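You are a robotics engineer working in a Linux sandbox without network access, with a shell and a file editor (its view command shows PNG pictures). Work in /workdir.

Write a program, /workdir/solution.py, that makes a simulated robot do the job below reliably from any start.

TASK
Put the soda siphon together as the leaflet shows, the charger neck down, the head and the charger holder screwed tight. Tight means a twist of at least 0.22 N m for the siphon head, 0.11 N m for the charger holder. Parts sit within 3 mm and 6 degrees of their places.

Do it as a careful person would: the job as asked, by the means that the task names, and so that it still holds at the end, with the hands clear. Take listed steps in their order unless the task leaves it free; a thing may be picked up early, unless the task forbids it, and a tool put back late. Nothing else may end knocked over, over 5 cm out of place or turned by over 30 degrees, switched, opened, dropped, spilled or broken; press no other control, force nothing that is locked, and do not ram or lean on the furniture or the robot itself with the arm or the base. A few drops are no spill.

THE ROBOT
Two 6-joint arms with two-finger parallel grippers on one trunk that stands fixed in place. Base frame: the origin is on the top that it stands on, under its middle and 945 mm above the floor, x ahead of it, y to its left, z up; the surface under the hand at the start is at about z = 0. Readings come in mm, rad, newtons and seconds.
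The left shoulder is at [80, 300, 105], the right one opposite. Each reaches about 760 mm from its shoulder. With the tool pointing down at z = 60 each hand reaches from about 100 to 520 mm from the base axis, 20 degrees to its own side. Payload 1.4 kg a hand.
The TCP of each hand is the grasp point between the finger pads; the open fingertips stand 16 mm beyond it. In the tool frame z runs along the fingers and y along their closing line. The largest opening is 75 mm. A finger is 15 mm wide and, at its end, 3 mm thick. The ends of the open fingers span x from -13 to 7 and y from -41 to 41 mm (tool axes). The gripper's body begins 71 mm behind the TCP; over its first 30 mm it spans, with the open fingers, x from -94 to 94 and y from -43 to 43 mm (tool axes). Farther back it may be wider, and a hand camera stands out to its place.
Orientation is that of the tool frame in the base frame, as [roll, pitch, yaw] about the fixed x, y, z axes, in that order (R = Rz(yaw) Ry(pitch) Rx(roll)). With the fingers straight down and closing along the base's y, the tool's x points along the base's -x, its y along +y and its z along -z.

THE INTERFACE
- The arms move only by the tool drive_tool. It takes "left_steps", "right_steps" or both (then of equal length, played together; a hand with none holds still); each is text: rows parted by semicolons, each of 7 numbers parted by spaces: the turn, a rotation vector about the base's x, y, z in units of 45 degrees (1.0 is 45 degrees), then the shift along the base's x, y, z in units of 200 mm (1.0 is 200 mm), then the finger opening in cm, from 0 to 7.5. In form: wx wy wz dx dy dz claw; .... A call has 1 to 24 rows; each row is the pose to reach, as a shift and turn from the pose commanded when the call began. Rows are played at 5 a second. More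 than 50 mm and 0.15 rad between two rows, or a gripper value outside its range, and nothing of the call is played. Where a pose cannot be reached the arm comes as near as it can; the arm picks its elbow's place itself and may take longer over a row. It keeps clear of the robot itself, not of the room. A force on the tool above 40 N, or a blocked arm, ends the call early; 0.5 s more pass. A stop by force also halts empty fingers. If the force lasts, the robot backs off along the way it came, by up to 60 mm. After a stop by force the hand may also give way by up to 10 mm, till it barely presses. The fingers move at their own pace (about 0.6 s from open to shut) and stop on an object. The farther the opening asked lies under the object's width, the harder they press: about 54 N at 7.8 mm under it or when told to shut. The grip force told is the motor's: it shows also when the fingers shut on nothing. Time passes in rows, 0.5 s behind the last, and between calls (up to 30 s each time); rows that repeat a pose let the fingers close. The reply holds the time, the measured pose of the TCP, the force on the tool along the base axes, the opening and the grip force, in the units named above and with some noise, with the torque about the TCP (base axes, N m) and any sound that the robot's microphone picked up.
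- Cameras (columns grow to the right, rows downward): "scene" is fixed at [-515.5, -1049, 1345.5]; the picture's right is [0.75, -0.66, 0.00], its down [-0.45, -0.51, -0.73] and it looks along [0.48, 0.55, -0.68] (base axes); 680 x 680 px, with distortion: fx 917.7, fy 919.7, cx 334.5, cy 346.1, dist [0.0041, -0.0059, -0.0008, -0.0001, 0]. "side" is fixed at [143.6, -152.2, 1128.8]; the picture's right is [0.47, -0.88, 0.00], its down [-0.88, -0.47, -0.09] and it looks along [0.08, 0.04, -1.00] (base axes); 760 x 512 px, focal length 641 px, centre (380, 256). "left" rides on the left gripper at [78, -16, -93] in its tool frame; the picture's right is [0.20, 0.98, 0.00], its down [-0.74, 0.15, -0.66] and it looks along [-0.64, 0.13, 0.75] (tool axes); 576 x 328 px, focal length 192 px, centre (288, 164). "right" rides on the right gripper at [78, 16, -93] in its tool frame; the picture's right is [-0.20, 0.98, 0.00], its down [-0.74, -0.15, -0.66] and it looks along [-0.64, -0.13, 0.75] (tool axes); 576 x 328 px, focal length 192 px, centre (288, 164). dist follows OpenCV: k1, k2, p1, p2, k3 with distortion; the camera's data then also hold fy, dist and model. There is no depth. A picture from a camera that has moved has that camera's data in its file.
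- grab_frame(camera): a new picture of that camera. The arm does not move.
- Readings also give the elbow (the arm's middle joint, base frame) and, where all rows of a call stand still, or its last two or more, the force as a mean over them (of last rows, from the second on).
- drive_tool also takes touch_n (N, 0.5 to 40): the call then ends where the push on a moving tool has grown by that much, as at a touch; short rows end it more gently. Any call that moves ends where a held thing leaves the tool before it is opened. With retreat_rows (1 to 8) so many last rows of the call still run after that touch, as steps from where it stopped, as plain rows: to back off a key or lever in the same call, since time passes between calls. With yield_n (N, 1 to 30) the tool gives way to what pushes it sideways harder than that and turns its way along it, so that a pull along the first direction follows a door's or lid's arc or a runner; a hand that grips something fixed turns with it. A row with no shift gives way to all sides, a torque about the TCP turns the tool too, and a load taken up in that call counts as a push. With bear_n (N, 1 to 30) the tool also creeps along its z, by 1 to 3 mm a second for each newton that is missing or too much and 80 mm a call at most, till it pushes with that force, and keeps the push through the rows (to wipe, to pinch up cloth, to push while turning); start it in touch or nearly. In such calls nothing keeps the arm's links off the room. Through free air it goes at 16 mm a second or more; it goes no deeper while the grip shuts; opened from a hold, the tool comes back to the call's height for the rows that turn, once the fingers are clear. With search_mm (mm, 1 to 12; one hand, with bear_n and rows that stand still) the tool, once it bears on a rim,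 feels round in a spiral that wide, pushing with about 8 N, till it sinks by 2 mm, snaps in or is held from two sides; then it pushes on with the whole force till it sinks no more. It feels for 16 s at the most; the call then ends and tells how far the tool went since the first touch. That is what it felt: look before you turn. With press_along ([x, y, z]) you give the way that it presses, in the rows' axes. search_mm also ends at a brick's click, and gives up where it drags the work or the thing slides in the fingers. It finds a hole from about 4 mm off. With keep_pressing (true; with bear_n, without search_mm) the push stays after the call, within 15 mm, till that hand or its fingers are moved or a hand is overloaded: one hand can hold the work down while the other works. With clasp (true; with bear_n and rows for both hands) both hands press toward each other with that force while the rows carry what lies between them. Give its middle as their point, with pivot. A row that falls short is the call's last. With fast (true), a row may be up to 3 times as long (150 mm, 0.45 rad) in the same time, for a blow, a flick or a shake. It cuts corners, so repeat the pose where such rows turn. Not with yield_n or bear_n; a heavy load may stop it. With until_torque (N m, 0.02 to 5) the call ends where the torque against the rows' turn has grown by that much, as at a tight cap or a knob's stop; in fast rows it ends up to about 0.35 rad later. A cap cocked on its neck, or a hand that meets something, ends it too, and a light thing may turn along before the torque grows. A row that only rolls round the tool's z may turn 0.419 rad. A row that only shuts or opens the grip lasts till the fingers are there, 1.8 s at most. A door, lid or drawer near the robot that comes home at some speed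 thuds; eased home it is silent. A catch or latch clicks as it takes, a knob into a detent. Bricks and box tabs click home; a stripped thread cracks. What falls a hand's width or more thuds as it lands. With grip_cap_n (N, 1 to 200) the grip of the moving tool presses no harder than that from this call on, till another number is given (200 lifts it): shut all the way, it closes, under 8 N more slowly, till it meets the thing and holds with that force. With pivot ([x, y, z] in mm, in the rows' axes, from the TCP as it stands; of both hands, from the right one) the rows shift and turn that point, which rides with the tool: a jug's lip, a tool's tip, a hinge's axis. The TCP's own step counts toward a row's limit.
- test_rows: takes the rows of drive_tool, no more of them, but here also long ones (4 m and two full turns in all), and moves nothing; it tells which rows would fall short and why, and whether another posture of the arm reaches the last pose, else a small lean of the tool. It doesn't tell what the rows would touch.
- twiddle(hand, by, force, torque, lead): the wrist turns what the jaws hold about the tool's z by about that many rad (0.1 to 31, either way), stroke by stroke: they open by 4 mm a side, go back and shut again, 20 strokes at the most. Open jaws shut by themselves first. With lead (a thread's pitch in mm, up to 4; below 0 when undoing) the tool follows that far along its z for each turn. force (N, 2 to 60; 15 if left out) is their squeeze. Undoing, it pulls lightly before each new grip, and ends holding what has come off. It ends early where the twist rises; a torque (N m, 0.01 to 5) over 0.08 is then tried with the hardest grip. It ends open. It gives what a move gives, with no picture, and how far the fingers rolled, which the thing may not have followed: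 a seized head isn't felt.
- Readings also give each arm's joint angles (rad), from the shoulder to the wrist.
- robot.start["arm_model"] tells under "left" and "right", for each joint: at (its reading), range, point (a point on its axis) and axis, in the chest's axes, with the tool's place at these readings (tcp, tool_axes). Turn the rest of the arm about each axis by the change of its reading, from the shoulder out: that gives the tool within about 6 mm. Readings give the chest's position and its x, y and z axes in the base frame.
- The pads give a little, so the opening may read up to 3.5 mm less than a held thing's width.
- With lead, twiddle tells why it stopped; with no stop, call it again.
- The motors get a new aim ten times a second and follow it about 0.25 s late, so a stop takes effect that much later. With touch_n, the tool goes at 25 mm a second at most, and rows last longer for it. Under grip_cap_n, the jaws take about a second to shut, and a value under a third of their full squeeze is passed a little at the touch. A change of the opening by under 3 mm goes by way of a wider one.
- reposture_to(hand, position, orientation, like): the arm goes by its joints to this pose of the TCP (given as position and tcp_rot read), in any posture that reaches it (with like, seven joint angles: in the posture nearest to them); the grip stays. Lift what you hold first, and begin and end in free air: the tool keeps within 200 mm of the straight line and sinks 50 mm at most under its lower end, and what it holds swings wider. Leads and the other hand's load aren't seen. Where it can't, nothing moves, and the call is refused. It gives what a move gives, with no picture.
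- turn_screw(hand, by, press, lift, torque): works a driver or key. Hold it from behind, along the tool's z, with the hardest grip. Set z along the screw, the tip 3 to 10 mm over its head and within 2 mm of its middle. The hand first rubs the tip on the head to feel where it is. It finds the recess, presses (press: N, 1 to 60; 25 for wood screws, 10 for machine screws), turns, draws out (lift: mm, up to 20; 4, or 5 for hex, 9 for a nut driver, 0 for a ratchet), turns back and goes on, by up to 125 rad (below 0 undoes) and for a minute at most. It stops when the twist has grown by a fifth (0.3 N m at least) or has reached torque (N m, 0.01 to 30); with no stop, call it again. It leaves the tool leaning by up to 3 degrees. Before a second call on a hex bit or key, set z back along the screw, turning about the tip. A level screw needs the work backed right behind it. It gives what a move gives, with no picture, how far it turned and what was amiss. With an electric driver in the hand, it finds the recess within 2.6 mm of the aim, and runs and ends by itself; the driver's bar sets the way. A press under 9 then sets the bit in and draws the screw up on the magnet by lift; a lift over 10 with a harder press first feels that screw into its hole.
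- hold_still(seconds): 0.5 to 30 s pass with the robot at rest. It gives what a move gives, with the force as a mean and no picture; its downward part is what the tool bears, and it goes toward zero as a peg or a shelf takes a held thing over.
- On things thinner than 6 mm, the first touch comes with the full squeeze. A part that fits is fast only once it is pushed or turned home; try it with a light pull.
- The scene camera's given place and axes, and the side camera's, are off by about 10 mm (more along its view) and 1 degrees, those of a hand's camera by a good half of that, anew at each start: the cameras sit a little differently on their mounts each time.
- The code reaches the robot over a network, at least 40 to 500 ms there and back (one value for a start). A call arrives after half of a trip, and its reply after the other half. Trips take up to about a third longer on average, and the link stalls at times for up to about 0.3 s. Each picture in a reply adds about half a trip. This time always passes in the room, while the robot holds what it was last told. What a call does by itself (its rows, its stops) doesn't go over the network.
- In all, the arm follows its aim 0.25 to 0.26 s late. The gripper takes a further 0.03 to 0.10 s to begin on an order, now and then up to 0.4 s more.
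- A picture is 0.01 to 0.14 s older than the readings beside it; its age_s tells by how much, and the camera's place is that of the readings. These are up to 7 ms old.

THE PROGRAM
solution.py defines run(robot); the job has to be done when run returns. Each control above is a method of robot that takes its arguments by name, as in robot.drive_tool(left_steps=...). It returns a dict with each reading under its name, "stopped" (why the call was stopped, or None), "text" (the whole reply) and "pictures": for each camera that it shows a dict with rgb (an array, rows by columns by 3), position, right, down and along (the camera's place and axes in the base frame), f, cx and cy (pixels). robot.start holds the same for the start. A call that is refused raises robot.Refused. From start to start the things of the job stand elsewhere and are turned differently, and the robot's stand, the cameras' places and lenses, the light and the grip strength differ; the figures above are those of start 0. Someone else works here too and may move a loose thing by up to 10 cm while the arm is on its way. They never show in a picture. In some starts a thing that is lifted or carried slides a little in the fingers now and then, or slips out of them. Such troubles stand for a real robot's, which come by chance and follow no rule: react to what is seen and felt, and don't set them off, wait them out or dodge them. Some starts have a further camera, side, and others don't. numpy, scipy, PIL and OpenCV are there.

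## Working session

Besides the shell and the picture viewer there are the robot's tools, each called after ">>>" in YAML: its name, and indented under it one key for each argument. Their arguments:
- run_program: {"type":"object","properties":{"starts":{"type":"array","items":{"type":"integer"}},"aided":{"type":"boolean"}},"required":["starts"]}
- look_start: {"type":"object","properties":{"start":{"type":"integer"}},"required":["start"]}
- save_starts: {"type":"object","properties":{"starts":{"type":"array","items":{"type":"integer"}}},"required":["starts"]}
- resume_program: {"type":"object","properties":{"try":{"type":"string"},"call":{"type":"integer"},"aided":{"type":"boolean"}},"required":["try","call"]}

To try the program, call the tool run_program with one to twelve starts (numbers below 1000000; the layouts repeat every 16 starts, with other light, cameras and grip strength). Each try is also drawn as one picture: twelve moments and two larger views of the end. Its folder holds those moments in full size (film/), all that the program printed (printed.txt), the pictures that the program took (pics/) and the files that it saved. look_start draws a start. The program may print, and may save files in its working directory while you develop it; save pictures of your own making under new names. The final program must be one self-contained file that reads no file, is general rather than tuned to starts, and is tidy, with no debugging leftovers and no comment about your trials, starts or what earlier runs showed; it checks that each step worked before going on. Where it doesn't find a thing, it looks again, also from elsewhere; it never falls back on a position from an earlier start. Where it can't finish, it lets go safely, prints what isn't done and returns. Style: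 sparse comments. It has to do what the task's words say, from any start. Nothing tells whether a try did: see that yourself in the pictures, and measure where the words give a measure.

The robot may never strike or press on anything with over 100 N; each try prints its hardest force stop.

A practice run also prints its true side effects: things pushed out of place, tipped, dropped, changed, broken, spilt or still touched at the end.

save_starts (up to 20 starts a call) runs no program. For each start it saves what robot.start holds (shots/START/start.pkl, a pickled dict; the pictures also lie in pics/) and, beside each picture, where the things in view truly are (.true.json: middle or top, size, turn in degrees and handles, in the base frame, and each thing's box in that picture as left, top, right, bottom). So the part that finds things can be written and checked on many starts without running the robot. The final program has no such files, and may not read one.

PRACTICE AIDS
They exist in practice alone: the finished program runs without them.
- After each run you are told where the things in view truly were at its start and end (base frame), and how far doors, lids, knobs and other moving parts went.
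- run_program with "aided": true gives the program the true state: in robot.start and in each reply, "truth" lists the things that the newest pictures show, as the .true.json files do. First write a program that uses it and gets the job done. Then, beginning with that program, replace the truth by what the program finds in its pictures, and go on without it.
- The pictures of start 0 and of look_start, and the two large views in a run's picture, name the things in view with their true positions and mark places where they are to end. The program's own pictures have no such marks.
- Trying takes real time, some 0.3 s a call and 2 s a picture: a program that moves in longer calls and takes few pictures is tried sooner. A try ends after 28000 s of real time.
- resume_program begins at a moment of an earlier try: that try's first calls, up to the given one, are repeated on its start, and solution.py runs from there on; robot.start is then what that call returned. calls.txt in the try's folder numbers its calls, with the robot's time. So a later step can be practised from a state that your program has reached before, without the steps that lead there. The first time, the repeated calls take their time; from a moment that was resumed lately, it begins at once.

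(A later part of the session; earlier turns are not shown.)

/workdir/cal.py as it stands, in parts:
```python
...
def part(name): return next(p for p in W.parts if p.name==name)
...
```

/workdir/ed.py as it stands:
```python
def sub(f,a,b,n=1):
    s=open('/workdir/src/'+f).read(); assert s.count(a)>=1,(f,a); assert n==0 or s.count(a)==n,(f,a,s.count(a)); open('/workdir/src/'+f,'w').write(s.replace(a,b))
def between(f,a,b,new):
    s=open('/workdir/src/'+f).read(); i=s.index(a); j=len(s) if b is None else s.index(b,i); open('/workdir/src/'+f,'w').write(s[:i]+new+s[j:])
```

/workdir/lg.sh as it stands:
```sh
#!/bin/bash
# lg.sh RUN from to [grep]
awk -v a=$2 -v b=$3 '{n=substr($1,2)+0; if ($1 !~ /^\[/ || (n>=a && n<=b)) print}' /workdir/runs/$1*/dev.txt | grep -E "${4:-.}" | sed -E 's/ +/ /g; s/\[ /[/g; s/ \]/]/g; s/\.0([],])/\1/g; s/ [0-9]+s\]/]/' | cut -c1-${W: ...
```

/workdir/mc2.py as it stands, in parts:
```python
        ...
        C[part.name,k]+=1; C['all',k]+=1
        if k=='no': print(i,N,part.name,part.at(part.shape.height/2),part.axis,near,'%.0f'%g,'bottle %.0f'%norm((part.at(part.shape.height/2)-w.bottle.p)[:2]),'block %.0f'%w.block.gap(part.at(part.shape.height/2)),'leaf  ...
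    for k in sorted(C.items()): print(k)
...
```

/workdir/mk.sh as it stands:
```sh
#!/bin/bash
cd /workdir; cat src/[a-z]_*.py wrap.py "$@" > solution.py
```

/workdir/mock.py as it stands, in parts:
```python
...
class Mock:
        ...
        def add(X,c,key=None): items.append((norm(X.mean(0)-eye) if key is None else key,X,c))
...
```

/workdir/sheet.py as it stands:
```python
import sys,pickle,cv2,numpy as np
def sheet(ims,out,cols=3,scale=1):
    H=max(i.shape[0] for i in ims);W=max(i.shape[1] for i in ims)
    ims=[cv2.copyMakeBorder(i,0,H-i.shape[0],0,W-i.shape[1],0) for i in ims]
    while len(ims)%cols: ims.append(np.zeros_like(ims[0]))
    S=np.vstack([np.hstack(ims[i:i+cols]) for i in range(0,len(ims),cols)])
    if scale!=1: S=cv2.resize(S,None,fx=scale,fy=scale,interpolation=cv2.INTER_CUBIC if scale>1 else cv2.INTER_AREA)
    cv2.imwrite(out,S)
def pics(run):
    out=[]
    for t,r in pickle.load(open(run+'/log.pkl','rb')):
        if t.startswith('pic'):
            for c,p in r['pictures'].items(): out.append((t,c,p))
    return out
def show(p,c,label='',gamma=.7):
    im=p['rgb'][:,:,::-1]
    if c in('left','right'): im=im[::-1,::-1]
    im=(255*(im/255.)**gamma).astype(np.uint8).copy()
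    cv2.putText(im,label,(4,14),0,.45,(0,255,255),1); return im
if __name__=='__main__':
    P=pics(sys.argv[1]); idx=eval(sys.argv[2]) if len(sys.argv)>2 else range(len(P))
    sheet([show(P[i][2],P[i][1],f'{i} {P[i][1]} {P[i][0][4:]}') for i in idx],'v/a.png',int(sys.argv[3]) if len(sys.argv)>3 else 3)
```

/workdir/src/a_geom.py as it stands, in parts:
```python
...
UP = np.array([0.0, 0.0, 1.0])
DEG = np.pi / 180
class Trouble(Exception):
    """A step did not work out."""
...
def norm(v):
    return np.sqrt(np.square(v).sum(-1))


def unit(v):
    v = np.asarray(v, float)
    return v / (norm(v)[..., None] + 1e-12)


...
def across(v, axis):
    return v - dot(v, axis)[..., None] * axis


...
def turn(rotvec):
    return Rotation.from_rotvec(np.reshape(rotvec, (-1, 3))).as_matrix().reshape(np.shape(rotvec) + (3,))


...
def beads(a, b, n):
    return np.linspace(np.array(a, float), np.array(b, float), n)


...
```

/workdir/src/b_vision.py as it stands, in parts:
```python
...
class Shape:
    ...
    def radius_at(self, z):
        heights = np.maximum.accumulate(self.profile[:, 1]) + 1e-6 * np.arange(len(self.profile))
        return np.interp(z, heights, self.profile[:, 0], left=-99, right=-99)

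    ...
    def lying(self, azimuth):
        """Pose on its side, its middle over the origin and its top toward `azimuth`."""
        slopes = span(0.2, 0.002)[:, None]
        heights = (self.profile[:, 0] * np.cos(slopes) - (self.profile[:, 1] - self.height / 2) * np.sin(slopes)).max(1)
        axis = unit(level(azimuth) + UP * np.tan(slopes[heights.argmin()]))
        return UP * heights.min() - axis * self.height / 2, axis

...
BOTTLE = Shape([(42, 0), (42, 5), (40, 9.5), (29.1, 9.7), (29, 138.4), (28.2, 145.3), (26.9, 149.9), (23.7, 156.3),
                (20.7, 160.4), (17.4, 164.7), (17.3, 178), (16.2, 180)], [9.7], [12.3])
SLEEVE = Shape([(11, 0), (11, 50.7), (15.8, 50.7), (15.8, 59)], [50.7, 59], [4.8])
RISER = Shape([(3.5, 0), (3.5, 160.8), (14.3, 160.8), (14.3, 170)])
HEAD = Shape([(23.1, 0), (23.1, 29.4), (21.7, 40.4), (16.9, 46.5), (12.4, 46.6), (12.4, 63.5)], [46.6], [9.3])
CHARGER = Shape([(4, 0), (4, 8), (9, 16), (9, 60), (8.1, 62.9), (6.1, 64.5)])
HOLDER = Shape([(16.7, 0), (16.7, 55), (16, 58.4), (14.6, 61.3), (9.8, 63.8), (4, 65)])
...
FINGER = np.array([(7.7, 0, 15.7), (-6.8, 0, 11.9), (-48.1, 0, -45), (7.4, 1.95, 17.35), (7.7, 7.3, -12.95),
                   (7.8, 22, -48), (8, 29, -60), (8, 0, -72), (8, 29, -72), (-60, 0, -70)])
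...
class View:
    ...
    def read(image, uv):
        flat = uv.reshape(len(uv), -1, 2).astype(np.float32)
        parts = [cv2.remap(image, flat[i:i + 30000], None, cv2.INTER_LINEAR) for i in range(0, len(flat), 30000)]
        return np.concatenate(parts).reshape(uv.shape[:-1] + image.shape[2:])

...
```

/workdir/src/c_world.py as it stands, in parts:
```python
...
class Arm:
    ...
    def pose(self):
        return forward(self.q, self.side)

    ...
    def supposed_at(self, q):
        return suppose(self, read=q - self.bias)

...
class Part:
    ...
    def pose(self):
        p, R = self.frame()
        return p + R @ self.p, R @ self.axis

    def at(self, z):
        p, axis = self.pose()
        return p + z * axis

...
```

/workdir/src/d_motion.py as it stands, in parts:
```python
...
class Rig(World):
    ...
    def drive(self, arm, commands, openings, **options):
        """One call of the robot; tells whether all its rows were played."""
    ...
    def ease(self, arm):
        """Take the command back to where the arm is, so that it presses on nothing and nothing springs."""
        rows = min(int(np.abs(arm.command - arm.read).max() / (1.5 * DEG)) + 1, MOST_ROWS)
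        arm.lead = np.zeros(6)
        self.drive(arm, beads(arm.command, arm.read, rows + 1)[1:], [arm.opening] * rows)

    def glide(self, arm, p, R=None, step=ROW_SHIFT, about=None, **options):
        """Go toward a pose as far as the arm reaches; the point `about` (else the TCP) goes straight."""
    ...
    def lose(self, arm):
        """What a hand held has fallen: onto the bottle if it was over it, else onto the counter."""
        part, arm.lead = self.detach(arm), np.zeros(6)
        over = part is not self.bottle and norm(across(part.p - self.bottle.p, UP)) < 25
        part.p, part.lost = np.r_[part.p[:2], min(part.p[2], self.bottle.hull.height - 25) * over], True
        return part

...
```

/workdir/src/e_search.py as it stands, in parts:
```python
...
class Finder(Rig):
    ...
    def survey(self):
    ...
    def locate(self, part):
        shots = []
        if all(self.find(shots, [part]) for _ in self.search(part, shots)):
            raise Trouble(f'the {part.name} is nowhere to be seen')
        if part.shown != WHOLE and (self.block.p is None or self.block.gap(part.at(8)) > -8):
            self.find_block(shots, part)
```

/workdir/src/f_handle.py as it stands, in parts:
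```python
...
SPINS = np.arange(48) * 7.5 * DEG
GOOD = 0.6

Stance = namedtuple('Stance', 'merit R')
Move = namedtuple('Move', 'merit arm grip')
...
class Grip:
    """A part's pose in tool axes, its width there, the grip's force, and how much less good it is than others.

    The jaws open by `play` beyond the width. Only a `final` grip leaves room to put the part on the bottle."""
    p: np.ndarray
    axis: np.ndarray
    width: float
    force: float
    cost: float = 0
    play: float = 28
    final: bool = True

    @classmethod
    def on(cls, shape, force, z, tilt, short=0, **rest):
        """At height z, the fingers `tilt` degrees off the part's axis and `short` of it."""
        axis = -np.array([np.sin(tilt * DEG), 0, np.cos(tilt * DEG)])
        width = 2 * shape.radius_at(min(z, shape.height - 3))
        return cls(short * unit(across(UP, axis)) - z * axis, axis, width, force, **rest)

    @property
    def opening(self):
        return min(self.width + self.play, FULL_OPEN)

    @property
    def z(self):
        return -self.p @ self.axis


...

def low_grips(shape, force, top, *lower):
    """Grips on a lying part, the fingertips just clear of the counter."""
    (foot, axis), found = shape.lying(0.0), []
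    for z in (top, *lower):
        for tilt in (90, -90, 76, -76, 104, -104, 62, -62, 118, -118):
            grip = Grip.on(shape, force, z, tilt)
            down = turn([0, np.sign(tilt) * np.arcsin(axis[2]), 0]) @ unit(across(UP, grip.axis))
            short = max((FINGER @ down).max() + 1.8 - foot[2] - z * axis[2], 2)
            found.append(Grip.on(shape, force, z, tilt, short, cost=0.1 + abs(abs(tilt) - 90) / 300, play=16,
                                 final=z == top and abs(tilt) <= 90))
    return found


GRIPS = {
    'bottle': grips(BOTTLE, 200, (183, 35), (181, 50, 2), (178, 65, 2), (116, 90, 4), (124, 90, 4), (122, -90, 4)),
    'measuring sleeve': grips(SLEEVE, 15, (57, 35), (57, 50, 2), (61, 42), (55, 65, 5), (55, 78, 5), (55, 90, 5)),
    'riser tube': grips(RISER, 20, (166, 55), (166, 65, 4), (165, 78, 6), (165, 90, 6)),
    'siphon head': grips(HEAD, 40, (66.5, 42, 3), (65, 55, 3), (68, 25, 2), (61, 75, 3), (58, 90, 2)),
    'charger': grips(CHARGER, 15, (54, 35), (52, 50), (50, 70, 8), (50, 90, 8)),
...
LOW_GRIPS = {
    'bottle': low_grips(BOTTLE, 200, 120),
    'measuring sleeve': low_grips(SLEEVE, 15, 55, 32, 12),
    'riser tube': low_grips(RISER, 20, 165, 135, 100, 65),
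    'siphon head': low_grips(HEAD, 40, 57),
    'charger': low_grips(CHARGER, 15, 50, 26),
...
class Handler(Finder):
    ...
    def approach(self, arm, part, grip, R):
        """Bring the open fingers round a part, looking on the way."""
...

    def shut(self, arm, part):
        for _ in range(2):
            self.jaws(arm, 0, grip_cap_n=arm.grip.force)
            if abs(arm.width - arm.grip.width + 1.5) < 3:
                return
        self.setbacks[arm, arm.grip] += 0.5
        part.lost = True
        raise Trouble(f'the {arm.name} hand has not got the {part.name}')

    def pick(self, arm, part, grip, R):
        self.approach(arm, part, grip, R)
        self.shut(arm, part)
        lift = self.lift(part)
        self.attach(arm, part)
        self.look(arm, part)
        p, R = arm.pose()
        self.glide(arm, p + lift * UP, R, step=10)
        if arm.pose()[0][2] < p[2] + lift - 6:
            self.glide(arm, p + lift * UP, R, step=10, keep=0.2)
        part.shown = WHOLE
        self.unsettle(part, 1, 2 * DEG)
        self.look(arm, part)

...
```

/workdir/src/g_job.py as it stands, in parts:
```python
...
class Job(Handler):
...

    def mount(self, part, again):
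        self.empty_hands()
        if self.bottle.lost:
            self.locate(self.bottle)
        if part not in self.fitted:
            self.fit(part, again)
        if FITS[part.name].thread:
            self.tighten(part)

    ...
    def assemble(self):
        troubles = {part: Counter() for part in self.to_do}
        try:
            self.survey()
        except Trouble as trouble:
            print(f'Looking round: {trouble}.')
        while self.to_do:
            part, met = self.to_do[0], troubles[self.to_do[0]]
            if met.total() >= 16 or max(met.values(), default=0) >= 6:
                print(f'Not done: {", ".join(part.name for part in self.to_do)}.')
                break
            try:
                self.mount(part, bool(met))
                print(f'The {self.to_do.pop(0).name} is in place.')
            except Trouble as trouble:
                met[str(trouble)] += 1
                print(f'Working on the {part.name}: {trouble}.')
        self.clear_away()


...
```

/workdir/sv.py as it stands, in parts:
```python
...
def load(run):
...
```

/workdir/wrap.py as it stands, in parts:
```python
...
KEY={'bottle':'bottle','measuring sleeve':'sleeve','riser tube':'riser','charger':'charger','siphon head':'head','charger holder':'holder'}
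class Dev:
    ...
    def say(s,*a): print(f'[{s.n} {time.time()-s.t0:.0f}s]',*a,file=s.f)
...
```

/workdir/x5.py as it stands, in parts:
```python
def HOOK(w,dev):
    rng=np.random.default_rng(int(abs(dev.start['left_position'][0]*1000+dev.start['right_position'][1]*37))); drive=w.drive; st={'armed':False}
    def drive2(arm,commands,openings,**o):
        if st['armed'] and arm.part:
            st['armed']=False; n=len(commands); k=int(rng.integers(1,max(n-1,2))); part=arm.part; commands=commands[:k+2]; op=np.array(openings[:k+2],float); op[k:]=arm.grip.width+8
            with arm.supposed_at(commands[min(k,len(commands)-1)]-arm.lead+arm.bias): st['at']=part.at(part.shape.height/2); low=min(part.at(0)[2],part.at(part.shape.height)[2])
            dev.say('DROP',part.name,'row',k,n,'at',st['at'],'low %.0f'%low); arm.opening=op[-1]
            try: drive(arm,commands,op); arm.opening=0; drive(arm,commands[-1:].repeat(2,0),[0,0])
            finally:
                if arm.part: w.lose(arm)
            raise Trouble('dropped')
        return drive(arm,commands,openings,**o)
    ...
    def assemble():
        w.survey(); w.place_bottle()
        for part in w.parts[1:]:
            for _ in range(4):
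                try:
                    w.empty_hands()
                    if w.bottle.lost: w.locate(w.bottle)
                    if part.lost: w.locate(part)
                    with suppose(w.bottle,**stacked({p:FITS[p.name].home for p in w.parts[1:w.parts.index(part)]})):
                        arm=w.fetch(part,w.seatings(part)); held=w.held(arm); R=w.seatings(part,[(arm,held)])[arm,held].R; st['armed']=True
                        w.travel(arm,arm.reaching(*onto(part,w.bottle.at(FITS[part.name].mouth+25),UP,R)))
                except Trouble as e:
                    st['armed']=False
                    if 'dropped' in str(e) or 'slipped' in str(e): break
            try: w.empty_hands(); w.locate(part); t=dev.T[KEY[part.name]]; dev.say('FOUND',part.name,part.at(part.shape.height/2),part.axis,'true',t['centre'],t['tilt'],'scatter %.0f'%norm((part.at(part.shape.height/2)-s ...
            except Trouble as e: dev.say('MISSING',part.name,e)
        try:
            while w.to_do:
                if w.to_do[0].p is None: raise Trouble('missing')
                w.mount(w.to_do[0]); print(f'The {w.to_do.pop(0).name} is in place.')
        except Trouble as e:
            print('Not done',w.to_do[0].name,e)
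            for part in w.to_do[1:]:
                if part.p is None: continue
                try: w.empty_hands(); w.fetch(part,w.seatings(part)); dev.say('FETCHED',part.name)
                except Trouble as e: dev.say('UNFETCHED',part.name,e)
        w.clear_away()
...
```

```bash
cd /workdir && cat > /tmp/e3.py <<'EOF'
exec(open('/workdir/ed.py').read())
sub('g_job.py','''        try:
            self.survey()
        except Trouble as trouble:
            print(f'Looking round: {trouble}.')
''','')
sub('g_job.py','''    def mount(self, part, again):
''','''    def mount(self, part, again):
        if self.leaflet.p is None:
            self.survey()
''')
EOF
python3 /tmp/e3.py
cat > x6.py <<'EOF'
def HOOK(w,dev):
    rng=np.random.default_rng(int(abs(dev.start['left_position'][0]*1000+dev.start['right_position'][1]*37))); drive=w.drive; st={'armed':False}; done=set()
    def hook(name,*a):
        if name=='insert' and a[0].part not in done: done.add(a[0].part); st['armed']=True
    dev.hook=hook
    def drive2(arm,commands,openings,**o):
        if st['armed'] and arm.part:
            st['armed']=False; n=len(commands); k=int(rng.integers(1,max(n-1,2))); part=arm.part; commands=commands[:k+2]; op=np.array(openings[:k+2],float); op[k:]=arm.grip.width+8
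            with arm.supposed_at(commands[min(k,len(commands)-1)]-arm.lead+arm.bias): st[part]=part.at(part.shape.height/2); low=min(part.at(0)[2],part.at(part.shape.height)[2])
            dev.say('DROP',part.name,'row',k,n,'at',st[part],'low %.0f'%low); arm.opening=op[-1]
            try: drive(arm,commands,op); arm.opening=0; drive(arm,commands[-1:].repeat(2,0),[0,0])
            finally:
                if arm.part: w.lose(arm)
            raise Trouble('dropped')
        return drive(arm,commands,openings,**o)
    w.drive=drive2; locate=w.locate
    def locate2(part):
        try: locate(part)
        except Trouble: t=dev.T.get(KEY[part.name],{}); dev.say('MISSING',part.name,t.get('centre'),t.get('tilt')); raise
        t=dev.T[KEY[part.name]]; m=part.at(part.shape.height/2); dev.say('FOUND',part.name,m,part.axis,'true',t['centre'],t['tilt'],'scatter %.0f'%norm((m-st.get(part,m))[:2]),'bottle %.0f'%norm((m-w.bottle.p)[:2]))
    w.locate=locate2
EOF
./mk.sh x6.py; export OMP_NUM_THREADS=1; (timeout 560 python3 mock.py 13 1 > /tmp/m1.txt 2>&1 &  timeout 560 python3 mock.py 14 1 > /tmp/m2.txt 2>&1; wait); cat /tmp/m1.txt /tmp/m2.txt; grep -E "DROP|FOUND|MISSING|>> (pick|put_down)|TROUBLE" runs/m13_1/dev.txt runs/m14_1/dev.txt -h | sed -E 's/ +/ /g' | cut -c1-170
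```

```text
13 1 [] seated 3 {'siphon head': np.float64(0.43)} hits {'right siphon head': (np.float64(-3.2), 235)} sim 598 calls 382 cpu 188 unused []
        mock: lying measuring sleeve [271.  97.  14.] 96
     Working on the measuring sleeve: the measuring sleeve slipped out of the left hand.
        mock: lying measuring sleeve [219. 131.  14.] 45
        mock: lying riser tube [328. 192.   9.] 181
     Working on the riser tube: the riser tube slipped out of the left hand.
        mock: lying siphon head [254. -64.  23.] 12
     Working on the siphon head: the siphon head slipped out of the left hand.
        mock: lying siphon head [215. -46.  23.] 0
        mock: lying charger [363. 173.   9.] 331
     Working on the charger: the charger slipped out of the left hand.
     Working on the charger: neither hand can take the charger to its place.
     Working on the charger: neither hand can take the charger to its place.
     Working on the charger: neither hand can take the charger to its place.
     Working on the charger: neither hand can take the charger to its place.
     Working on the charger: neither hand can take the charger to its place.
     Working on the charger: neither hand can take the charger to its place.
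     Not done: charger, charger holder.
maxrss 245
14 1 [] seated 3 {'siphon head': np.float64(0.45)} hits {} sim 843 calls 504 cpu 304 unused []
        mock: lying measuring sleeve [320.  87.  14.] 349
     Working on the measuring sleeve: the measuring sleeve slipped out of the left hand.
     Working on the measuring sleeve: the right hand has not got the bottle.
        mock: lying riser tube [357. 226.   9.] 158
     Working on the riser tube: the riser tube slipped out of the left hand.
        mock: lying riser tube [306.  46.   9.] 135
        mock: lying siphon head [ 199. -134.   23.] 291
     Working on the siphon head: the siphon head slipped out of the right hand.
        mock: lying charger [316. 278.   9.] 295
     Working on the charger: the charger slipped out of the left hand.
     Working on the charger: the left hand has not got the charger.
     Working on the charger: the left hand has not got the charger.
     Working on the charger: the left hand has not got the charger.
     Working on the charger: the left hand has not got the charger.
     Working on the charger: the left hand has not got the charger.
     Working on the charger: the left hand has not got the charger.
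     Not done: charger, charger holder.
maxrss 245
[28 52s] >> pick right bottle 181/50 az82 t=63
[38 55s] >> put_down right [360. 100. 0.] [0. 0. 1.] t=77
[49 58s] >> pick left sleeve 57/50 az-38 t=96
[61 62s] DROP measuring sleeve row 2 10 at [269.5 99.9 168.4] low 139
[63 62s] TROUBLE travel the measuring sleeve slipped out of the left hand
[72 73s] FOUND measuring sleeve [268.8 101.6 13.8] [-0.1 1. 0.1] true [271. 97. 14.] 85 scatter 2 bottle 92
[72 78s] >> pick left sleeve 32/-76 az-83 t=131
[82 80s] >> put_down left [194.2 114.2 11. ] [0.7 0.7 0.1] t=144
[92 82s] >> pick left sleeve 55/90 az45 t=161
[129 95s] >> pick left tube 166/65 az8 t=209
[139 97s] DROP riser tube row 4 8 at [326.8 191.6 296. ] low 211
[141 98s] TROUBLE travel the riser tube slipped out of the left hand
[150 102s] FOUND riser tube [328.9 191.9 8.8] [-1. -0. 0.1] true [328. 192. 9.] 86 scatter 2 bottle 95
[153 106s] >> pick right tube 166/65 az178 t=246
[209 130s] >> pick left head 66/42 az-45 t=318
[219 133s] DROP siphon head row 1 14 at [250.7 -62.1 132.7] low 101
[221 133s] TROUBLE travel the siphon head slipped out of the left hand
[230 138s] FOUND siphon head [254. -63.7 23.8] [ 1. 0.2 -0.1] true [254. -64. 23.] 97 scatter 4 bottle 196
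[233 142s] >> pick right head 57/104 az11 t=361
[243 144s] >> put_down right [183.5 -45. 26.6] [ 1. 0. -0.1] t=373
[253 146s] >> pick right head 57/90 az0 t=387
[361 175s] >> pick left charger 52/50 az-8 t=568
[371 177s] DROP charger row 6 10 at [337.4 155.9 294.2] low 263
[373 177s] TROUBLE travel the charger slipped out of the left hand
[382 181s] FOUND charger [361.1 171.4 9.2] [ 0.9 -0.5 -0. ] true [363. 173. 9.] 90 scatter 28 bottle 71
[382 182s] TROUBLE mount neither hand can take the charger to its place
[382 183s] TROUBLE mount neither hand can take the charger to its place
[382 184s] TROUBLE mount neither hand can take the charger to its place
[382 186s] TROUBLE mount neither hand can take the charger to its place
[382 187s] TROUBLE mount neither hand can take the charger to its place
[382 188s] TROUBLE mount neither hand can take the charger to its place
[28 41s] >> pick left bottle 183/35 az-15 t=63
[38 43s] >> put_down left [335. 25. 0.] [0. 0. 1.] t=74
[48 46s] >> pick left sleeve 57/35 az7 t=91
[58 48s] DROP measuring sleeve row 9 13 at [309.4 66.7 258. ] low 229
[60 48s] TROUBLE travel the measuring sleeve slipped out of the left hand
[69 58s] FOUND measuring sleeve [318.2 89.1 13.8] [ 1. -0.2 0.1] true [320. 87. 14.] 85 scatter 24 bottle 68
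[69 66s] >> pick right bottle 183/35 az52 t=125
[77 69s] TROUBLE pick the right hand has not got the bottle
[107 178s] FOUND bottle [335.6 21.7 90. ] [-0. 0. 1.] true [339. 21. 90.] 0 scatter 0 bottle 0
[107 183s] >> pick right bottle 181/50 az53 t=202
[117 186s] >> put_down right [335. -75. 0.] [0. 0. 1.] t=214
[128 189s] >> pick left sleeve 55/90 az-11 t=228
[164 200s] >> pick left tube 166/65 az37 t=274
[174 202s] DROP riser tube row 9 18 at [355. 225.3 316.3] low 233
[176 202s] TROUBLE travel the riser tube slipped out of the left hand
[185 206s] FOUND riser tube [354. 224.4 8.9] [-0.9 0.4 0.1] true [357. 226. 9.] 86 scatter 1 bottle 298
[188 209s] >> pick left tube 165/-76 az-22 t=318
[198 211s] >> put_down left [365. -15. 3.5] [-0.7 0.7 0.1] t=330
[208 215s] >> pick right tube 165/78 az134 t=346
[262 235s] >> pick right head 66/42 az45 t=413
[272 238s] DROP siphon head row 3 12 at [ 198.2 -132.1 193.2] low 162
[274 238s] TROUBLE travel the siphon head slipped out of the right hand
[285 241s] FOUND siphon head [ 195.3 -132.4 24.8] [ 0.4 -0.9 -0.1] true [ 199. -134. 23.] 97 scatter 3 bottle 151
[288 243s] >> pick right head 61/75 az-67 t=461
[385 265s] >> pick left charger 52/50 az22 t=634
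[395 267s] DROP charger row 3 15 at [309. 288.7 255.4] low 224
[397 267s] TROUBLE travel the charger slipped out of the left hand
[406 271s] FOUND charger [311.6 275.6 9.1] [ 0.4 -0.9 -0. ] true [316. 278. 9.] 90 scatter 13 bottle 352
[406 272s] >> pick left charger 26/90 az-65 t=668
[415 273s] TROUBLE pick the left hand has not got the charger
[424 276s] FOUND charger [311.8 275.3 9.2] [ 0.4 -0.9 -0. ] true [316. 278. 9.] 90 scatter 14 bottle 352
[424 278s] >> pick left charger 26/90 az-65 t=700
[432 279s] TROUBLE pick the left hand has not got the charger
[441 281s] FOUND charger [311.4 275.8 9.1] [ 0.4 -0.9 -0. ] true [316. 278. 9.] 90 scatter 13 bottle 352
[441 283s] >> pick left charger 50/104 az-65 t=732
[449 284s] TROUBLE pick the left hand has not got the charger
[458 287s] FOUND charger [311.6 275.7 9.1] [ 0.4 -0.9 -0. ] true [316. 278. 9.] 90 scatter 13 bottle 352
[458 290s] >> pick left charger 26/90 az-65 t=763
[466 291s] TROUBLE pick the left hand has not got the charger
[475 294s] FOUND charger [311.2 275.9 9.1] [ 0.4 -0.9 -0. ] true [316. 278. 9.] 90 scatter 13 bottle 352
[475 297s] >> pick left charger 26/104 az-65 t=794
[483 297s] TROUBLE pick the left hand has not got the charger
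[492 300s] FOUND charger [311.1 276.1 9.1] [ 0.4 -0.9 -0. ] true [316. 278. 9.] 90 scatter 13 bottle 353
[492 303s] >> pick left charger 50/104 az-65 t=825
[500 304s] TROUBLE pick the left hand has not got the charger
```

```bash
cd /workdir && W=230 ./lg.sh m14_1 406 416; W=230 ./lg.sh m14_1 70 78;  W=230 ./lg.sh m13_1 233 238
```

```text
[406] drive l 8 d [71. -14.1 181.3] w44 P [273.7 326.9 305.5] F [0 0 0] Tz -0.05 -0.01 g 75.0 0 
[406] see l charger True q0.91 n48 sh [-2.8 4.4 6.7] rot [6.7 2.5 2.6] est [311.5 274.2 9.1] [24.1 -52.]
[406] see l charger True q0.97 n33 sh [0.2 2.7 3.] rot [0.3 0.1 0.4] est [311.6 275.6 9.1] [24.2 -51.9]
[406] << find ()
[406] FOUND charger [311.6 275.6 9.1] [0.4 -0.9 -0.] true [316. 278. 9.] 90 scatter 13 bottle 352
[406] << detour (1.02,(1.07,left,26/90),([282.2 22.2 9.],[0.7 0.7 0.]))
[406] >> pick left charger 26/90 az-65 t=668
[406] >> approach left charger 26/90 az-65 t=668
[407] drive l 12 d [35. -47.4 -214.1] w77 P [308.3 279.3 91.3] F [0 0 0] Tz 0.07 -0.01 g 34.0 0 
[408] see l charger True q0.94 n61 sh [0.9 0.8 3.2] rot [1.8 0.8 0.1] est [313.1 274.8 9.2] [24.2 -51.9] true [316. 278. 9.] 90
[409] drive l 6 d [2.6 -0.7 -42.9] w1 P [311.7 278.8 49.] F [0 0 0] Tz 0.03 -0.06 g 34.0 0 
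[410] drive l 1 d [-1.3 0.1 -0.2] w0 P [309.7 278.7 48.5] F [0 0 0] Tz -0.0 0.02 g 34.0 0 
[411] see l charger True q0.89 n69 sh [-0.9 1.3 2.4] rot [-0. -0. -0.1] est [312.9 274.9 9.2] [24.2 -51.9] true [316. 278. 9.] 90
[412] drive l 3 d [0.5 0.4 -21.9] w0 P [310. 279.1 26.3] F [0 0 0] Tz 0.0 -0.02 g 34.0 0 
[413] see l charger True q0.91 n68 sh [-0.8 1.1 1.7] rot [-0.2 -0.1 0.1] est [312.7 275. 9.3] [24.2 -51.9] true [316. 278. 9.] 90
[414] drive l 2 d [0. 0. 0.] w0 {'grip_cap_n': 15} P [310.6 278.9 26.7] F [0 0 0] Tz 0.02 0.07 g 0.0 0 
[415] drive l 2 d [0. 0. 0.] w0 {'grip_cap_n': 15} P [310.6 278.9 26.3] F [0 0 0] Tz -0.02 0.05 g 0.0 0 
[415] TROUBLE pick the left hand has not got the charger
[415] >> mount charger True t=680
[416] drive l 1 d [0.1 -0.2 -0.3] w0 P [311.1 279.1 26.3] F [0 0 0] Tz -0.03 0.02 g 0.0 0 
[70] drive r 10 d [39.4 327.4 -51.5] w52 P [319.8 -2.8 248.4] F [0 0 0] Tz 0.02 -0.01 g 62.6 0 
[71] see r bottle True q0.66 n118 sh [2.4 -0.9 0.9] rot [-0. 0.2 0.] est [337.2 23.4 90.] [0.1 -0.] true [339. 21. 90.] 0
[72] drive r 6 d [13.4 13.3 -38.3] w0 P [333.2 10.7 210.9] F [0 0 0] Tz -0.04 0.01 g 62.6 0 
[73] see r bottle True q0.66 n146 sh [0.1 -0.1 -0.3] rot [-0.1 0.3 0.] est [337.5 23.3 90.] [0.1 -0.] true [339. 21. 90.] 0
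[74] drive r 3 d [5.5 7.1 -20.9] w0 P [338.7 17.6 188.7] F [0 0 0] Tz 0.01 -0.02 g 62.6 0 
[75] see r bottle True q0.66 n172 sh [0. -0.1 -0.2] rot [-0.1 0.2 0.] est [337.6 23.3 90.] [0.1 -0.] true [339. 21. 90.] 0
[76] drive r 2 d [0. 0. 0.] w0 {'grip_cap_n': 200} P [338.3 17.7 189.6] F [0 0 0] Tz -0.05 -0.01 g 0.0 0 
[77] drive r 2 d [0. 0. 0.] w0 {'grip_cap_n': 200} P [338.2 18. 189.4] F [0 0 0] Tz -0.06 0.03 g 0.0 0 
[77] TROUBLE pick the right hand has not got the bottle
[77] >> mount sleeve True t=135
[78] drive r 1 d [0.1 0.2 0.] w0 P [338.1 17.8 189.] F [0 0 0] Tz 0.02 -0.03 g 0.0 0 
[233] drive l 9 d [-42.4 156.5 119.6] w51 P [273.2 326.1 305.6] F [0 0 0] Tz 0.01 0.03 g 75.0 0 
[233] << detour (0.91,(1.21,right,57/104),([183.5 -45. 26.6],[1. 0. -0.1]))
[233] >> pick right head 57/104 az11 t=361
[233] >> approach right head 57/104 az11 t=361
[234] drive r 12 d [2.7 263.3 -209.4] w42 P [276.6 -68.2 93.2] F [0 0 0] Tz -0.02 -0.08 g 40.8 0 
[235] see r head True q0.89 n128 sh [0.9 0.8 -0.4] rot [0.1 -0.4 -0.1] est [254.4 -63.1 23.8] [55.4 12.5] true [254. -64. 23.] 97
[236] drive r 6 d [3.6 5.3 -43.] w0 P [279.7 -62.6 49.7] F [0 0 0] Tz 0.01 -0.03 g 40.8 0 
[237] see r head True q0.88 n165 sh [-0.2 0. -0.6] rot [0.1 -0.3 -0.] est [254.1 -63. 23.7] [55.4 12.5] true [254. -64. 23.] 97
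[238] drive r 3 d [1.3 2.4 -22.] w0 P [281. -60. 27.5] F [0 0 0] Tz -0.06 0.01 g 40.8 0 
```

```bash
cd /workdir && W=200 ./lg.sh 015_start187 128 143 ; W=200 ./lg.sh 015_start183 202 213; W=200 ./lg.sh 015_start181 42 52
```

```text
[128] drive l 12 d [8.9 139.2 140.4] w73 P [260.8 335.7 280.7] F [0.1 1. -0.1] Tz 0.02 -0.02 g 74.5 0.1 
[128] see l sleeve True q0.71 n80 sh [0.4 -0.4 1.1] rot [0. -0. -0.2] est [389.7 291. 13.7] [28.3 -49.5]
[128] see l sleeve True q0.57 n39 sh [0.3 2.8 -0.6] rot [0.3 0. -0.9] est [389.5 291.7 13.7] [28.1 -49.7]
[128] << find ()
[128] << detour (0.87,(0.92,left,12/-125),([235.8 155.8 11.],[-0.7 -0.7 0.1]))
[128] >> pick left sleeve 12/-125 az114 t=401
[128] >> approach left sleeve 12/-125 az114 t=401
[129] drive l 20 d [81.4 -4.2 -213.2] w133 P [321.3 326.8 266.9] F [-0.3 -0.3 0.6] Tz -0.02 0.0 g 50.5 0.1 SND left hand out of reach, approached as far as the arm can: row 10 (row 10: joint 4 at its 
[130] see l sleeve True q0.68 n64 sh [-2.3 -4.7 0.3] rot [0.8 0.4 -0.2] est [389.1 289.1 13.7] [27.9 -49.8] true [365, 305, 13] 84
[131] drive l 16 d [12.6 -9.7 -116.7] w35 P [332. 315. 150.5] F [0.3 0.1 1.2] Tz 0.02 -0.04 g 50.5 0.1 
[132] drive l 15 d [15.9 -5.5 -114.8] w34 P [348.5 311.1 36.5] F [-0.5 0.3 1.1] Tz 0.0 0.03 g 50.5 0.2 
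[133] drive l 2 d [4.7 3.5 -4.7] w1 P [352.1 313.5 29.8] F [-1.5 -0.3 0.4] Tz -0.02 0.0 g 50.5 0.2 
[134] drive l 1 d [1.4 1.2 0.6] w0 P [352.7 314.1 29.4] F [-1. -1.5 -0.5] Tz -0.01 0.02 g 50.5 0.1 
[135] drive l 1 d [1.1 0.6 1.1] w0 P [354.8 315.6 30.5] F [-0.5 -1.5 -0.9] Tz 0.02 -0.03 g 50.5 0.0 
[136] see l sleeve True q0.71 n154 sh [2.5 1.9 -0.3] rot [0.5 0.4 0.9] est [390.6 289.9 13.7] [28.3 -49.6] true [365, 305, 13] 84
[137] drive l 3 d [7.8 -5.5 -19.9] w1 P [362.7 315.1 18.] F [-2.9 3.2 8.7] Tz -0.11 0.01 g 50.5 0.1 
[138] drive l 2 d [0.5 -2.9 -4.8] w1 P [363.1 315.4 16.6] F [-4.3 5.5 15.5] Tz -0.23 -0.02 g 50.6 0.1 
[139] drive l 2 d [0.2 -2.8 -4.] w1 P [363.1 315.3 16.4] F [-6.6 6.6 22.2] Tz -0.23 0.01 g 50.3 0.1 
[140] drive l 2 d [0.3 -3.1 -3.6] w1 P [363.4 315.6 16.1] F [-9.7 9.4 28.4] Tz -0.33 -0.03 g 50.3 0.0 
[141] see l sleeve True q0.72 n168 sh [0.8 -1.1 0.5] rot [0.2 0. -0.8] est [391.1 289.3 13.7] [27.9 -49.8] true [365, 305, 13] 84
[142] drive l 2 d [0.7 -4.1 -3.3] w2 P [363.1 314.9 13.9] F [-11.2 10. 31.1] Tz -0.25 0.0 g 50.3 0.5 
[143] drive l 1 d [0.9 -3.6 -1.6] w2 P [359.6 314. 14.4] F [-0.3 -0.3 1.7] Tz 0.01 0.02 g 50.3 0.1 STOP stopped in row 1 (left hand): the force on the tool passed its limit at 42 N (the readings are f
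[143] TROUBLE approach stopped in row 1 (left hand): the force on the tool passed its limit at 42 N (the readings are from after the stop); the commanded pose is now the measured one
[202] drive r 21 d [21.5 -8.6 72.9] w143 P [282.4 -333.4 301.2] F [-0.2 0. -1.4] Tz 0.02 0.01 g 74.9 0.1 
[202] see r head True q0.70 n64 sh [7.4 -10.8 -8.8] rot [-1.9 1.9 -1.8] est [317.3 -475.2 20.8] [43.6 36.2]
[202] see l head True q0.68 n45 sh [-8. 0.5 3.] rot [0.2 -0.2 -0.2] est [314.9 -475. 21.2] [43.7 36.1]
[202] see r head True q0.59 n82 sh [-3.8 2. -1.1] rot [0.5 -0.6 -0.3] est [312.7 -473.5 21.2] [43.9 35.9]
[202] see r head True q0.69 n58 sh [2.1 5.7 -0.8] rot [0.4 -0.4 0.3] est [313.3 -471.5 20.9] [43.8 36.1]
[202] see r head True q0.70 n60 sh [-0.8 -1.5 -9.4] rot [-0.4 0.3 -0.6] est [313.6 -472. 19.9] [44. 35.8]
[202] << find ()
[202] >> pick right head 61/75 az37 t=400
[202] >> approach right head 61/75 az37 t=400
[203] drive r 13 d [68.7 -106.2 -216.8] w77 P [351.4 -439.5 86.6] F [2.8 0.9 0.8] Tz -0.02 0.02 g 52.8 0.1 
[204] see r head True q0.62 n118 sh [-3. 2.7 -2.1] rot [0.2 -0.1 0.5] est [311.4 -470.2 19.6] [43.6 36.2] true [319, -469, 22] 97
[205] drive r 6 d [-9.8 -7.7 -42.6] w1 P [341.4 -447.1 45.3] F [-2.4 1.6 1.] Tz -0.03 -0.01 g 52.8 0.0 
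[206] see r head True q0.63 n154 sh [0.3 -0.1 0.9] rot [-0.2 0.2 0.2] est [311.7 -470.3 19.8] [43.6 36.3] true [319, -469, 22] 97
[207] drive r 3 d [-2.9 -5.6 -21.5] w0 P [339.2 -452.1 25.9] F [1.5 2. 3.8] Tz -0.1 0.0 g 52.8 0.1 
[208] drive r 1 d [-0.5 -0.5 -1.8] w0 P [339.5 -452.2 25.7] F [1.6 2.3 3.9] Tz -0.09 0.01 g 52.8 0.1 
[209] drive r 1 d [-1.2 -0.8 -1.6] w0 P [339.7 -452.3 25.6] F [4.6 2.3 5.4] Tz -0.12 -0.02 g 52.8 0.1 
[210] drive r 1 d [-1.2 -0.7 -1.6] w0 P [339.6 -452.1 25.5] F [2.4 2.6 7.5] Tz -0.11 -0.02 g 52.8 0.0 
[211] see r head True q0.62 n177 sh [0.6 0.2 1.1] rot [-0.8 0.9 -0.4] est [312.2 -469.9 19.9] [43.6 36.2] true [319, -469, 22] 97
[212] drive r 2 d [0. 0. 0.] w0 {'grip_cap_n': 40} P [335.5 -451.9 23.3] F [0.3 2.4 3.7] Tz -0.01 0.0 g 24.3 34.7 
[213] see r head True q0.69 n135 sh [1. -2. 1.9] rot [-0.2 0.7 1.6] est [310.8 -469.1 21.5] [42.2 37.7] true [318, -469, 22] 98
[42] see l bottle True q0.79 n177 sh [1. -2.9 -0.1] rot [-4.1 -1.6 -0.] est [165.7 -55.4 114.] [0.4 -0.8] true [164, -54, 112] 1
[42] >> put_down left [285. 25. 0.] [0. 0. 1.] t=133
[43] drive l 10 d [116.8 85. 8.3] w22 P [284.9 29.3 219.2] F [0.2 -1.1 -6.9] Tz 0.04 -0.01 g 34.3 54.2 
[44] see l bottle True q0.76 n179 sh [0.4 -0.3 0.2] rot [-0.7 -0.8 -0.] est [281.2 24.2 125.8] [-0.5 -0.1] true [278, 26, 126] 1
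[45] drive l 4 d [1.1 -0. -23.6] w1 P [285.2 29.3 195.] F [-0.7 -1.6 -5.9] Tz 0.05 -0.01 g 34.3 54.6 
[46] drive l 1 d [2.8 1. -0.2] w0 P [287.4 31. 195.4] F [-0.2 -0.2 -6.9] Tz -0.02 0.0 g 34.3 54.1 
[47] drive l 1 d [1.6 -0.1 -0.3] w0 P [288.5 31.3 195.3] F [-2.9 1.9 -9.6] Tz 0.08 -0.01 g 34.3 54.8 
[48] drive l 1 d [0.8 -0.3 -0.2] w0 P [288.8 31.5 195.4] F [-1.2 0.7 -6.9] Tz 0.07 -0.02 g 34.3 55.1 
[49] see l bottle True q0.73 n179 sh [-0.1 0.2 0.1] rot [-0. -0.2 0.] est [283.9 25.6 102.4] [0. 0.1] true [282, 28, 103] 1
[50] drive l 2 d [0.7 -0.6 -15.3] w0 P [291.9 29.4 182.9] F [-0.2 -1.7 -2.2] Tz 0.0 0.02 g 34.3 54.3 
[51] drive l 1 d [-1.6 0.6 -1.9] w0 P [290.9 30.1 183.2] F [1. -0.7 -3.7] Tz 0.01 0.04 g 34.2 53.9 
[52] drive l 1 d [-1.2 0.1 -2.2] w1 P [290.2 29.3 182.8] F [0.8 -0.5 -3.2] Tz 0.0 -0.01 g 34.2 54.9 
```

```bash
cd /workdir && python3 - <<'EOF'
import pickle,cv2,numpy as np
from sheet import sheet
f=open('runs/015_start183/calls.pkl','rb'); C=[]
try:
    while 1: C.append(pickle.load(f))
except EOFError: pass
ims=[]
for i in (150,152,204,206,211,216):
    for j in range(i,i+3):
        if C[j][0]=='grab_frame':
            p=list(C[j][2]['pictures'].values())[0]['rgb'][::-1,::-1,::-1]; p=(255*(p/255.)**.6).astype(np.uint8); ims.append(cv2.resize(p[60:300,170:430],None,fx=2.2,fy=2.2,interpolation=cv2.INTER_CUBIC)); break
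sheet(ims,'v/a.png',3,1)
EOF
```

```text
(no output)
```

View /workdir/v/a.png

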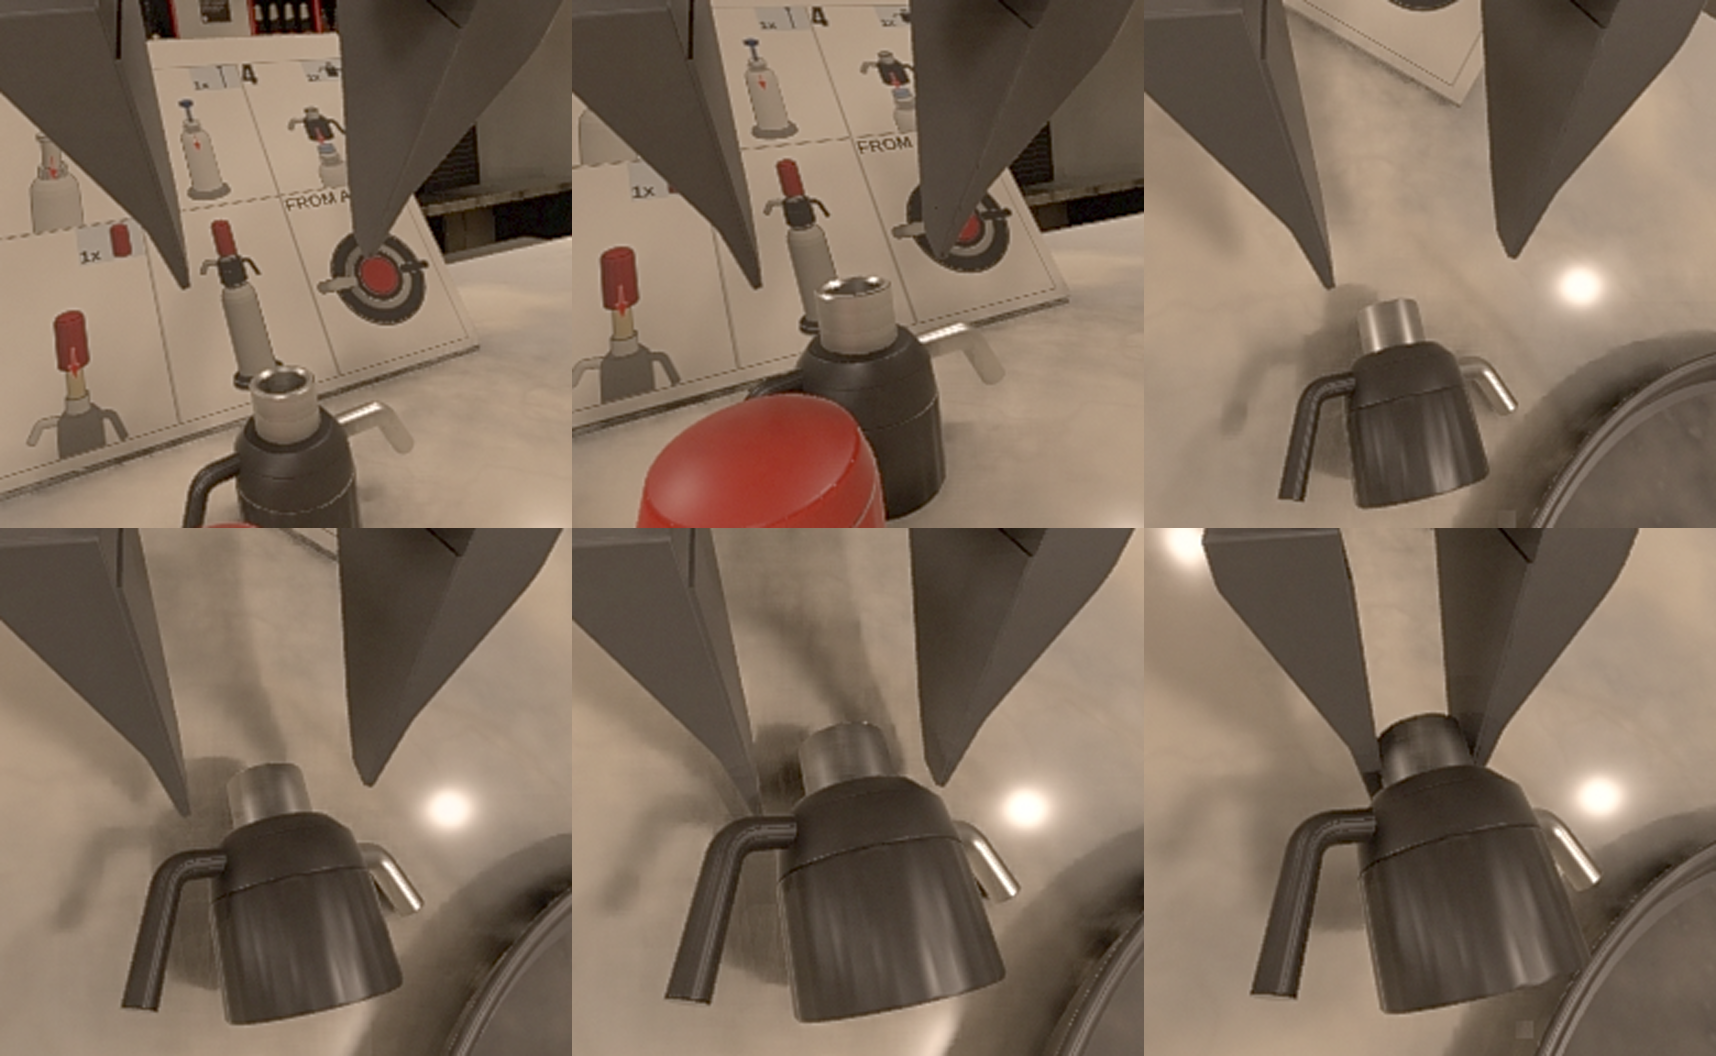

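```bash
cd /workdir && cat > /tmp/e4.py <<'EOF'
exec(open('/workdir/ed.py').read())
sub('f_handle.py','''    The jaws open by `play` beyond the width. Only a `final` grip leaves room to put the part on the bottle."""''','''    A `low` grip has the fingertips on the counter. Only a `final` one leaves room to put the part on the bottle."""''')
sub('f_handle.py','''    play: float = 28
''','''    low: bool = False
''')
sub('f_handle.py',"self.width + self.play","self.width + (16 if self.low else 28)")
between('f_handle.py','def low_grips(','GRIPS = {','''def low_grips(shape, force, final, *others):
    """Grips at these heights of a lying part, but for those in which the pads would meet a wider piece of it."""
    (foot, axis), found = shape.lying(0.0), []
    for z in (final, *others):
        for tilt in (90, -90, 76, -76, 104, -104, 62, -62, 118, -118):
            down = turn([0, np.sign(tilt) * np.arcsin(axis[2]), 0]) @ unit(across(UP, Grip.on(shape, force, z, tilt).axis))
            short = max((FINGER @ down).max() + 1.5 - foot[2] - z * axis[2], 2)
            grip = Grip.on(shape, force, z, tilt, short, cost=0.1 + abs(abs(tilt) - 90) / 300, low=short > 2,
                           final=z >= final and abs(tilt) <= 90)
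            X = PAD + [0, grip.width / 2 + 1, 0] - grip.p
            if (norm(across(X, grip.axis)) > shape.radius_at(X @ grip.axis)).all():
                found.append(grip)
    return found


''')
sub('f_handle.py',"GOOD = 0.6\n","GOOD = 0.6\nPAD = beads(beads((-50, 0, -45), (-9, 0, 12), 20), beads((10, 0, -45), (10, 0, 16), 20), 20).reshape(-1, 3)\n")
sub('f_handle.py',"low_grips(HEAD, 40, 57)","low_grips(HEAD, 40, 58, 63)")
sub('f_handle.py',"low_grips(SLEEVE, 15, 55, 32, 12)","low_grips(SLEEVE, 15, 55, 28, 10)")
sub('f_handle.py','''        self.approach(arm, part, grip, R)
        self.shut(arm, part)
        lift''','''        self.approach(arm, part, grip, R)
        if grip.low:
            self.touch_down(arm)
        self.shut(arm, part)
        lift''')
sub('f_handle.py','''    def shut(self''','''    def touch_down(self, arm):
        """Sink until the fingertips meet the counter."""
        (p, R), before = arm.pose(), arm.force[2]
        for depth in (2, 4, 6, 8, 10):
            if arm.force[2] > max(before, 0) + 2.5 or arm.pressing:
                break
            self.glide(arm, p - depth * UP, R, keep=1)
        self.ease(arm)

    def shut(self''')
EOF
python3 /tmp/e4.py; python3 - <<'EOF'
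from mc import *
for n,G in LOW_GRIPS.items(): print(n,[(round(g.z),round(np.arctan2(-g.axis[0],-g.axis[2])/DEG),round(float(norm(across(g.p,g.axis))))) for g in G])
for n,G in GRIPS.items():
    sh={'bottle':BOTTLE,'measuring sleeve':SLEEVE,'riser tube':RISER,'siphon head':HEAD,'charger':CHARGER,'charger holder':HOLDER}[n]
    for g in G:
        X = PAD + [0, g.width / 2 + 1, 0] - g.p
        m=(norm(across(X, g.axis)) - sh.radius_at(X @ g.axis)).min()
        if m<0: print('bad',n,g.z,m)
EOF
```

```text
bottle [(120, 90, 2), (120, -90, 2), (120, 76, 2), (120, -76, 2), (120, 104, 2), (120, -104, 2), (120, 62, 2), (120, -62, 2), (120, 118, 2), (120, -118, 2)]
measuring sleeve [(55, 90, 3), (55, -90, 2), (55, 76, 2), (55, -76, 4), (55, 104, 4), (55, -104, 2), (55, 62, 2), (55, -62, 4), (55, 118, 4), (55, -118, 2), (28, 90, 6), (28, -90, 4), (28, -76, 6), (28, 104, 7), (28, -104, 2), (28, -62, 7), (28, 118, 6), (28, -118, 2), (10, 90, 8), (10, -90, 6), (10, 76, 6), (10, -76, 8), (10, 104, 8), (10, -104, 3), (10, -62, 8), (10, 118, 8), (10, -118, 3)]
riser tube [(165, 90, 5), (165, -90, 4), (165, 76, 3), (165, -76, 5), (165, 104, 6), (165, -104, 2), (165, 62, 2), (165, -62, 6), (165, 118, 5), (165, -118, 2), (135, 90, 7), (135, -90, 6), (135, -76, 7), (135, 104, 8), (135, -104, 3), (135, -62, 8), (135, 118, 7), (135, -118, 3), (100, 90, 9), (100, -90, 8), (100, 76, 7), (100, -76, 10), (100, 104, 10), (100, -104, 5), (100, 62, 5), (100, -62, 10), (100, 118, 10), (100, -118, 5), (65, 90, 11), (65, -90, 10), (65, 76, 9), (65, -76, 12), (65, 104, 12), (65, -104, 8), (65, 62, 7), (65, -62, 12), (65, 118, 12), (65, -118, 7)]
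siphon head [(58, 90, 2), (63, 90, 2), (63, 76, 2), (63, 104, 2), (63, 62, 2), (63, -62, 2), (63, 118, 2)]
charger [(50, 90, 10), (50, -90, 10), (50, 76, 8), (50, -76, 11), (50, 104, 11), (50, -104, 8), (50, 62, 6), (50, -62, 11), (50, 118, 11), (50, -118, 6), (26, 90, 10), (26, -90, 10), (26, 76, 8), (26, -76, 11), (26, 104, 11), (26, -104, 8), (26, 62, 6), (26, -62, 11), (26, 118, 11), (26, -118, 6)]
charger holder [(45, 90, 2), (45, -90, 2), (45, 76, 2), (45, -76, 3), (45, 104, 3), (45, -104, 2), (45, 62, 2), (45, -62, 4), (45, 118, 4), (45, -118, 2), (28, 90, 2), (28, -90, 2), (28, 76, 2), (28, -76, 3), (28, 104, 3), (28, -104, 2), (28, 62, 2), (28, -62, 4), (28, 118, 4), (28, -118, 2), (12, 90, 2), (12, -90, 2), (12, 76, 2), (12, -76, 3), (12, 104, 3), (12, -104, 2), (12, 62, 2), (12, -62, 4), (12, 118, 4), (12, -118, 2)]
```

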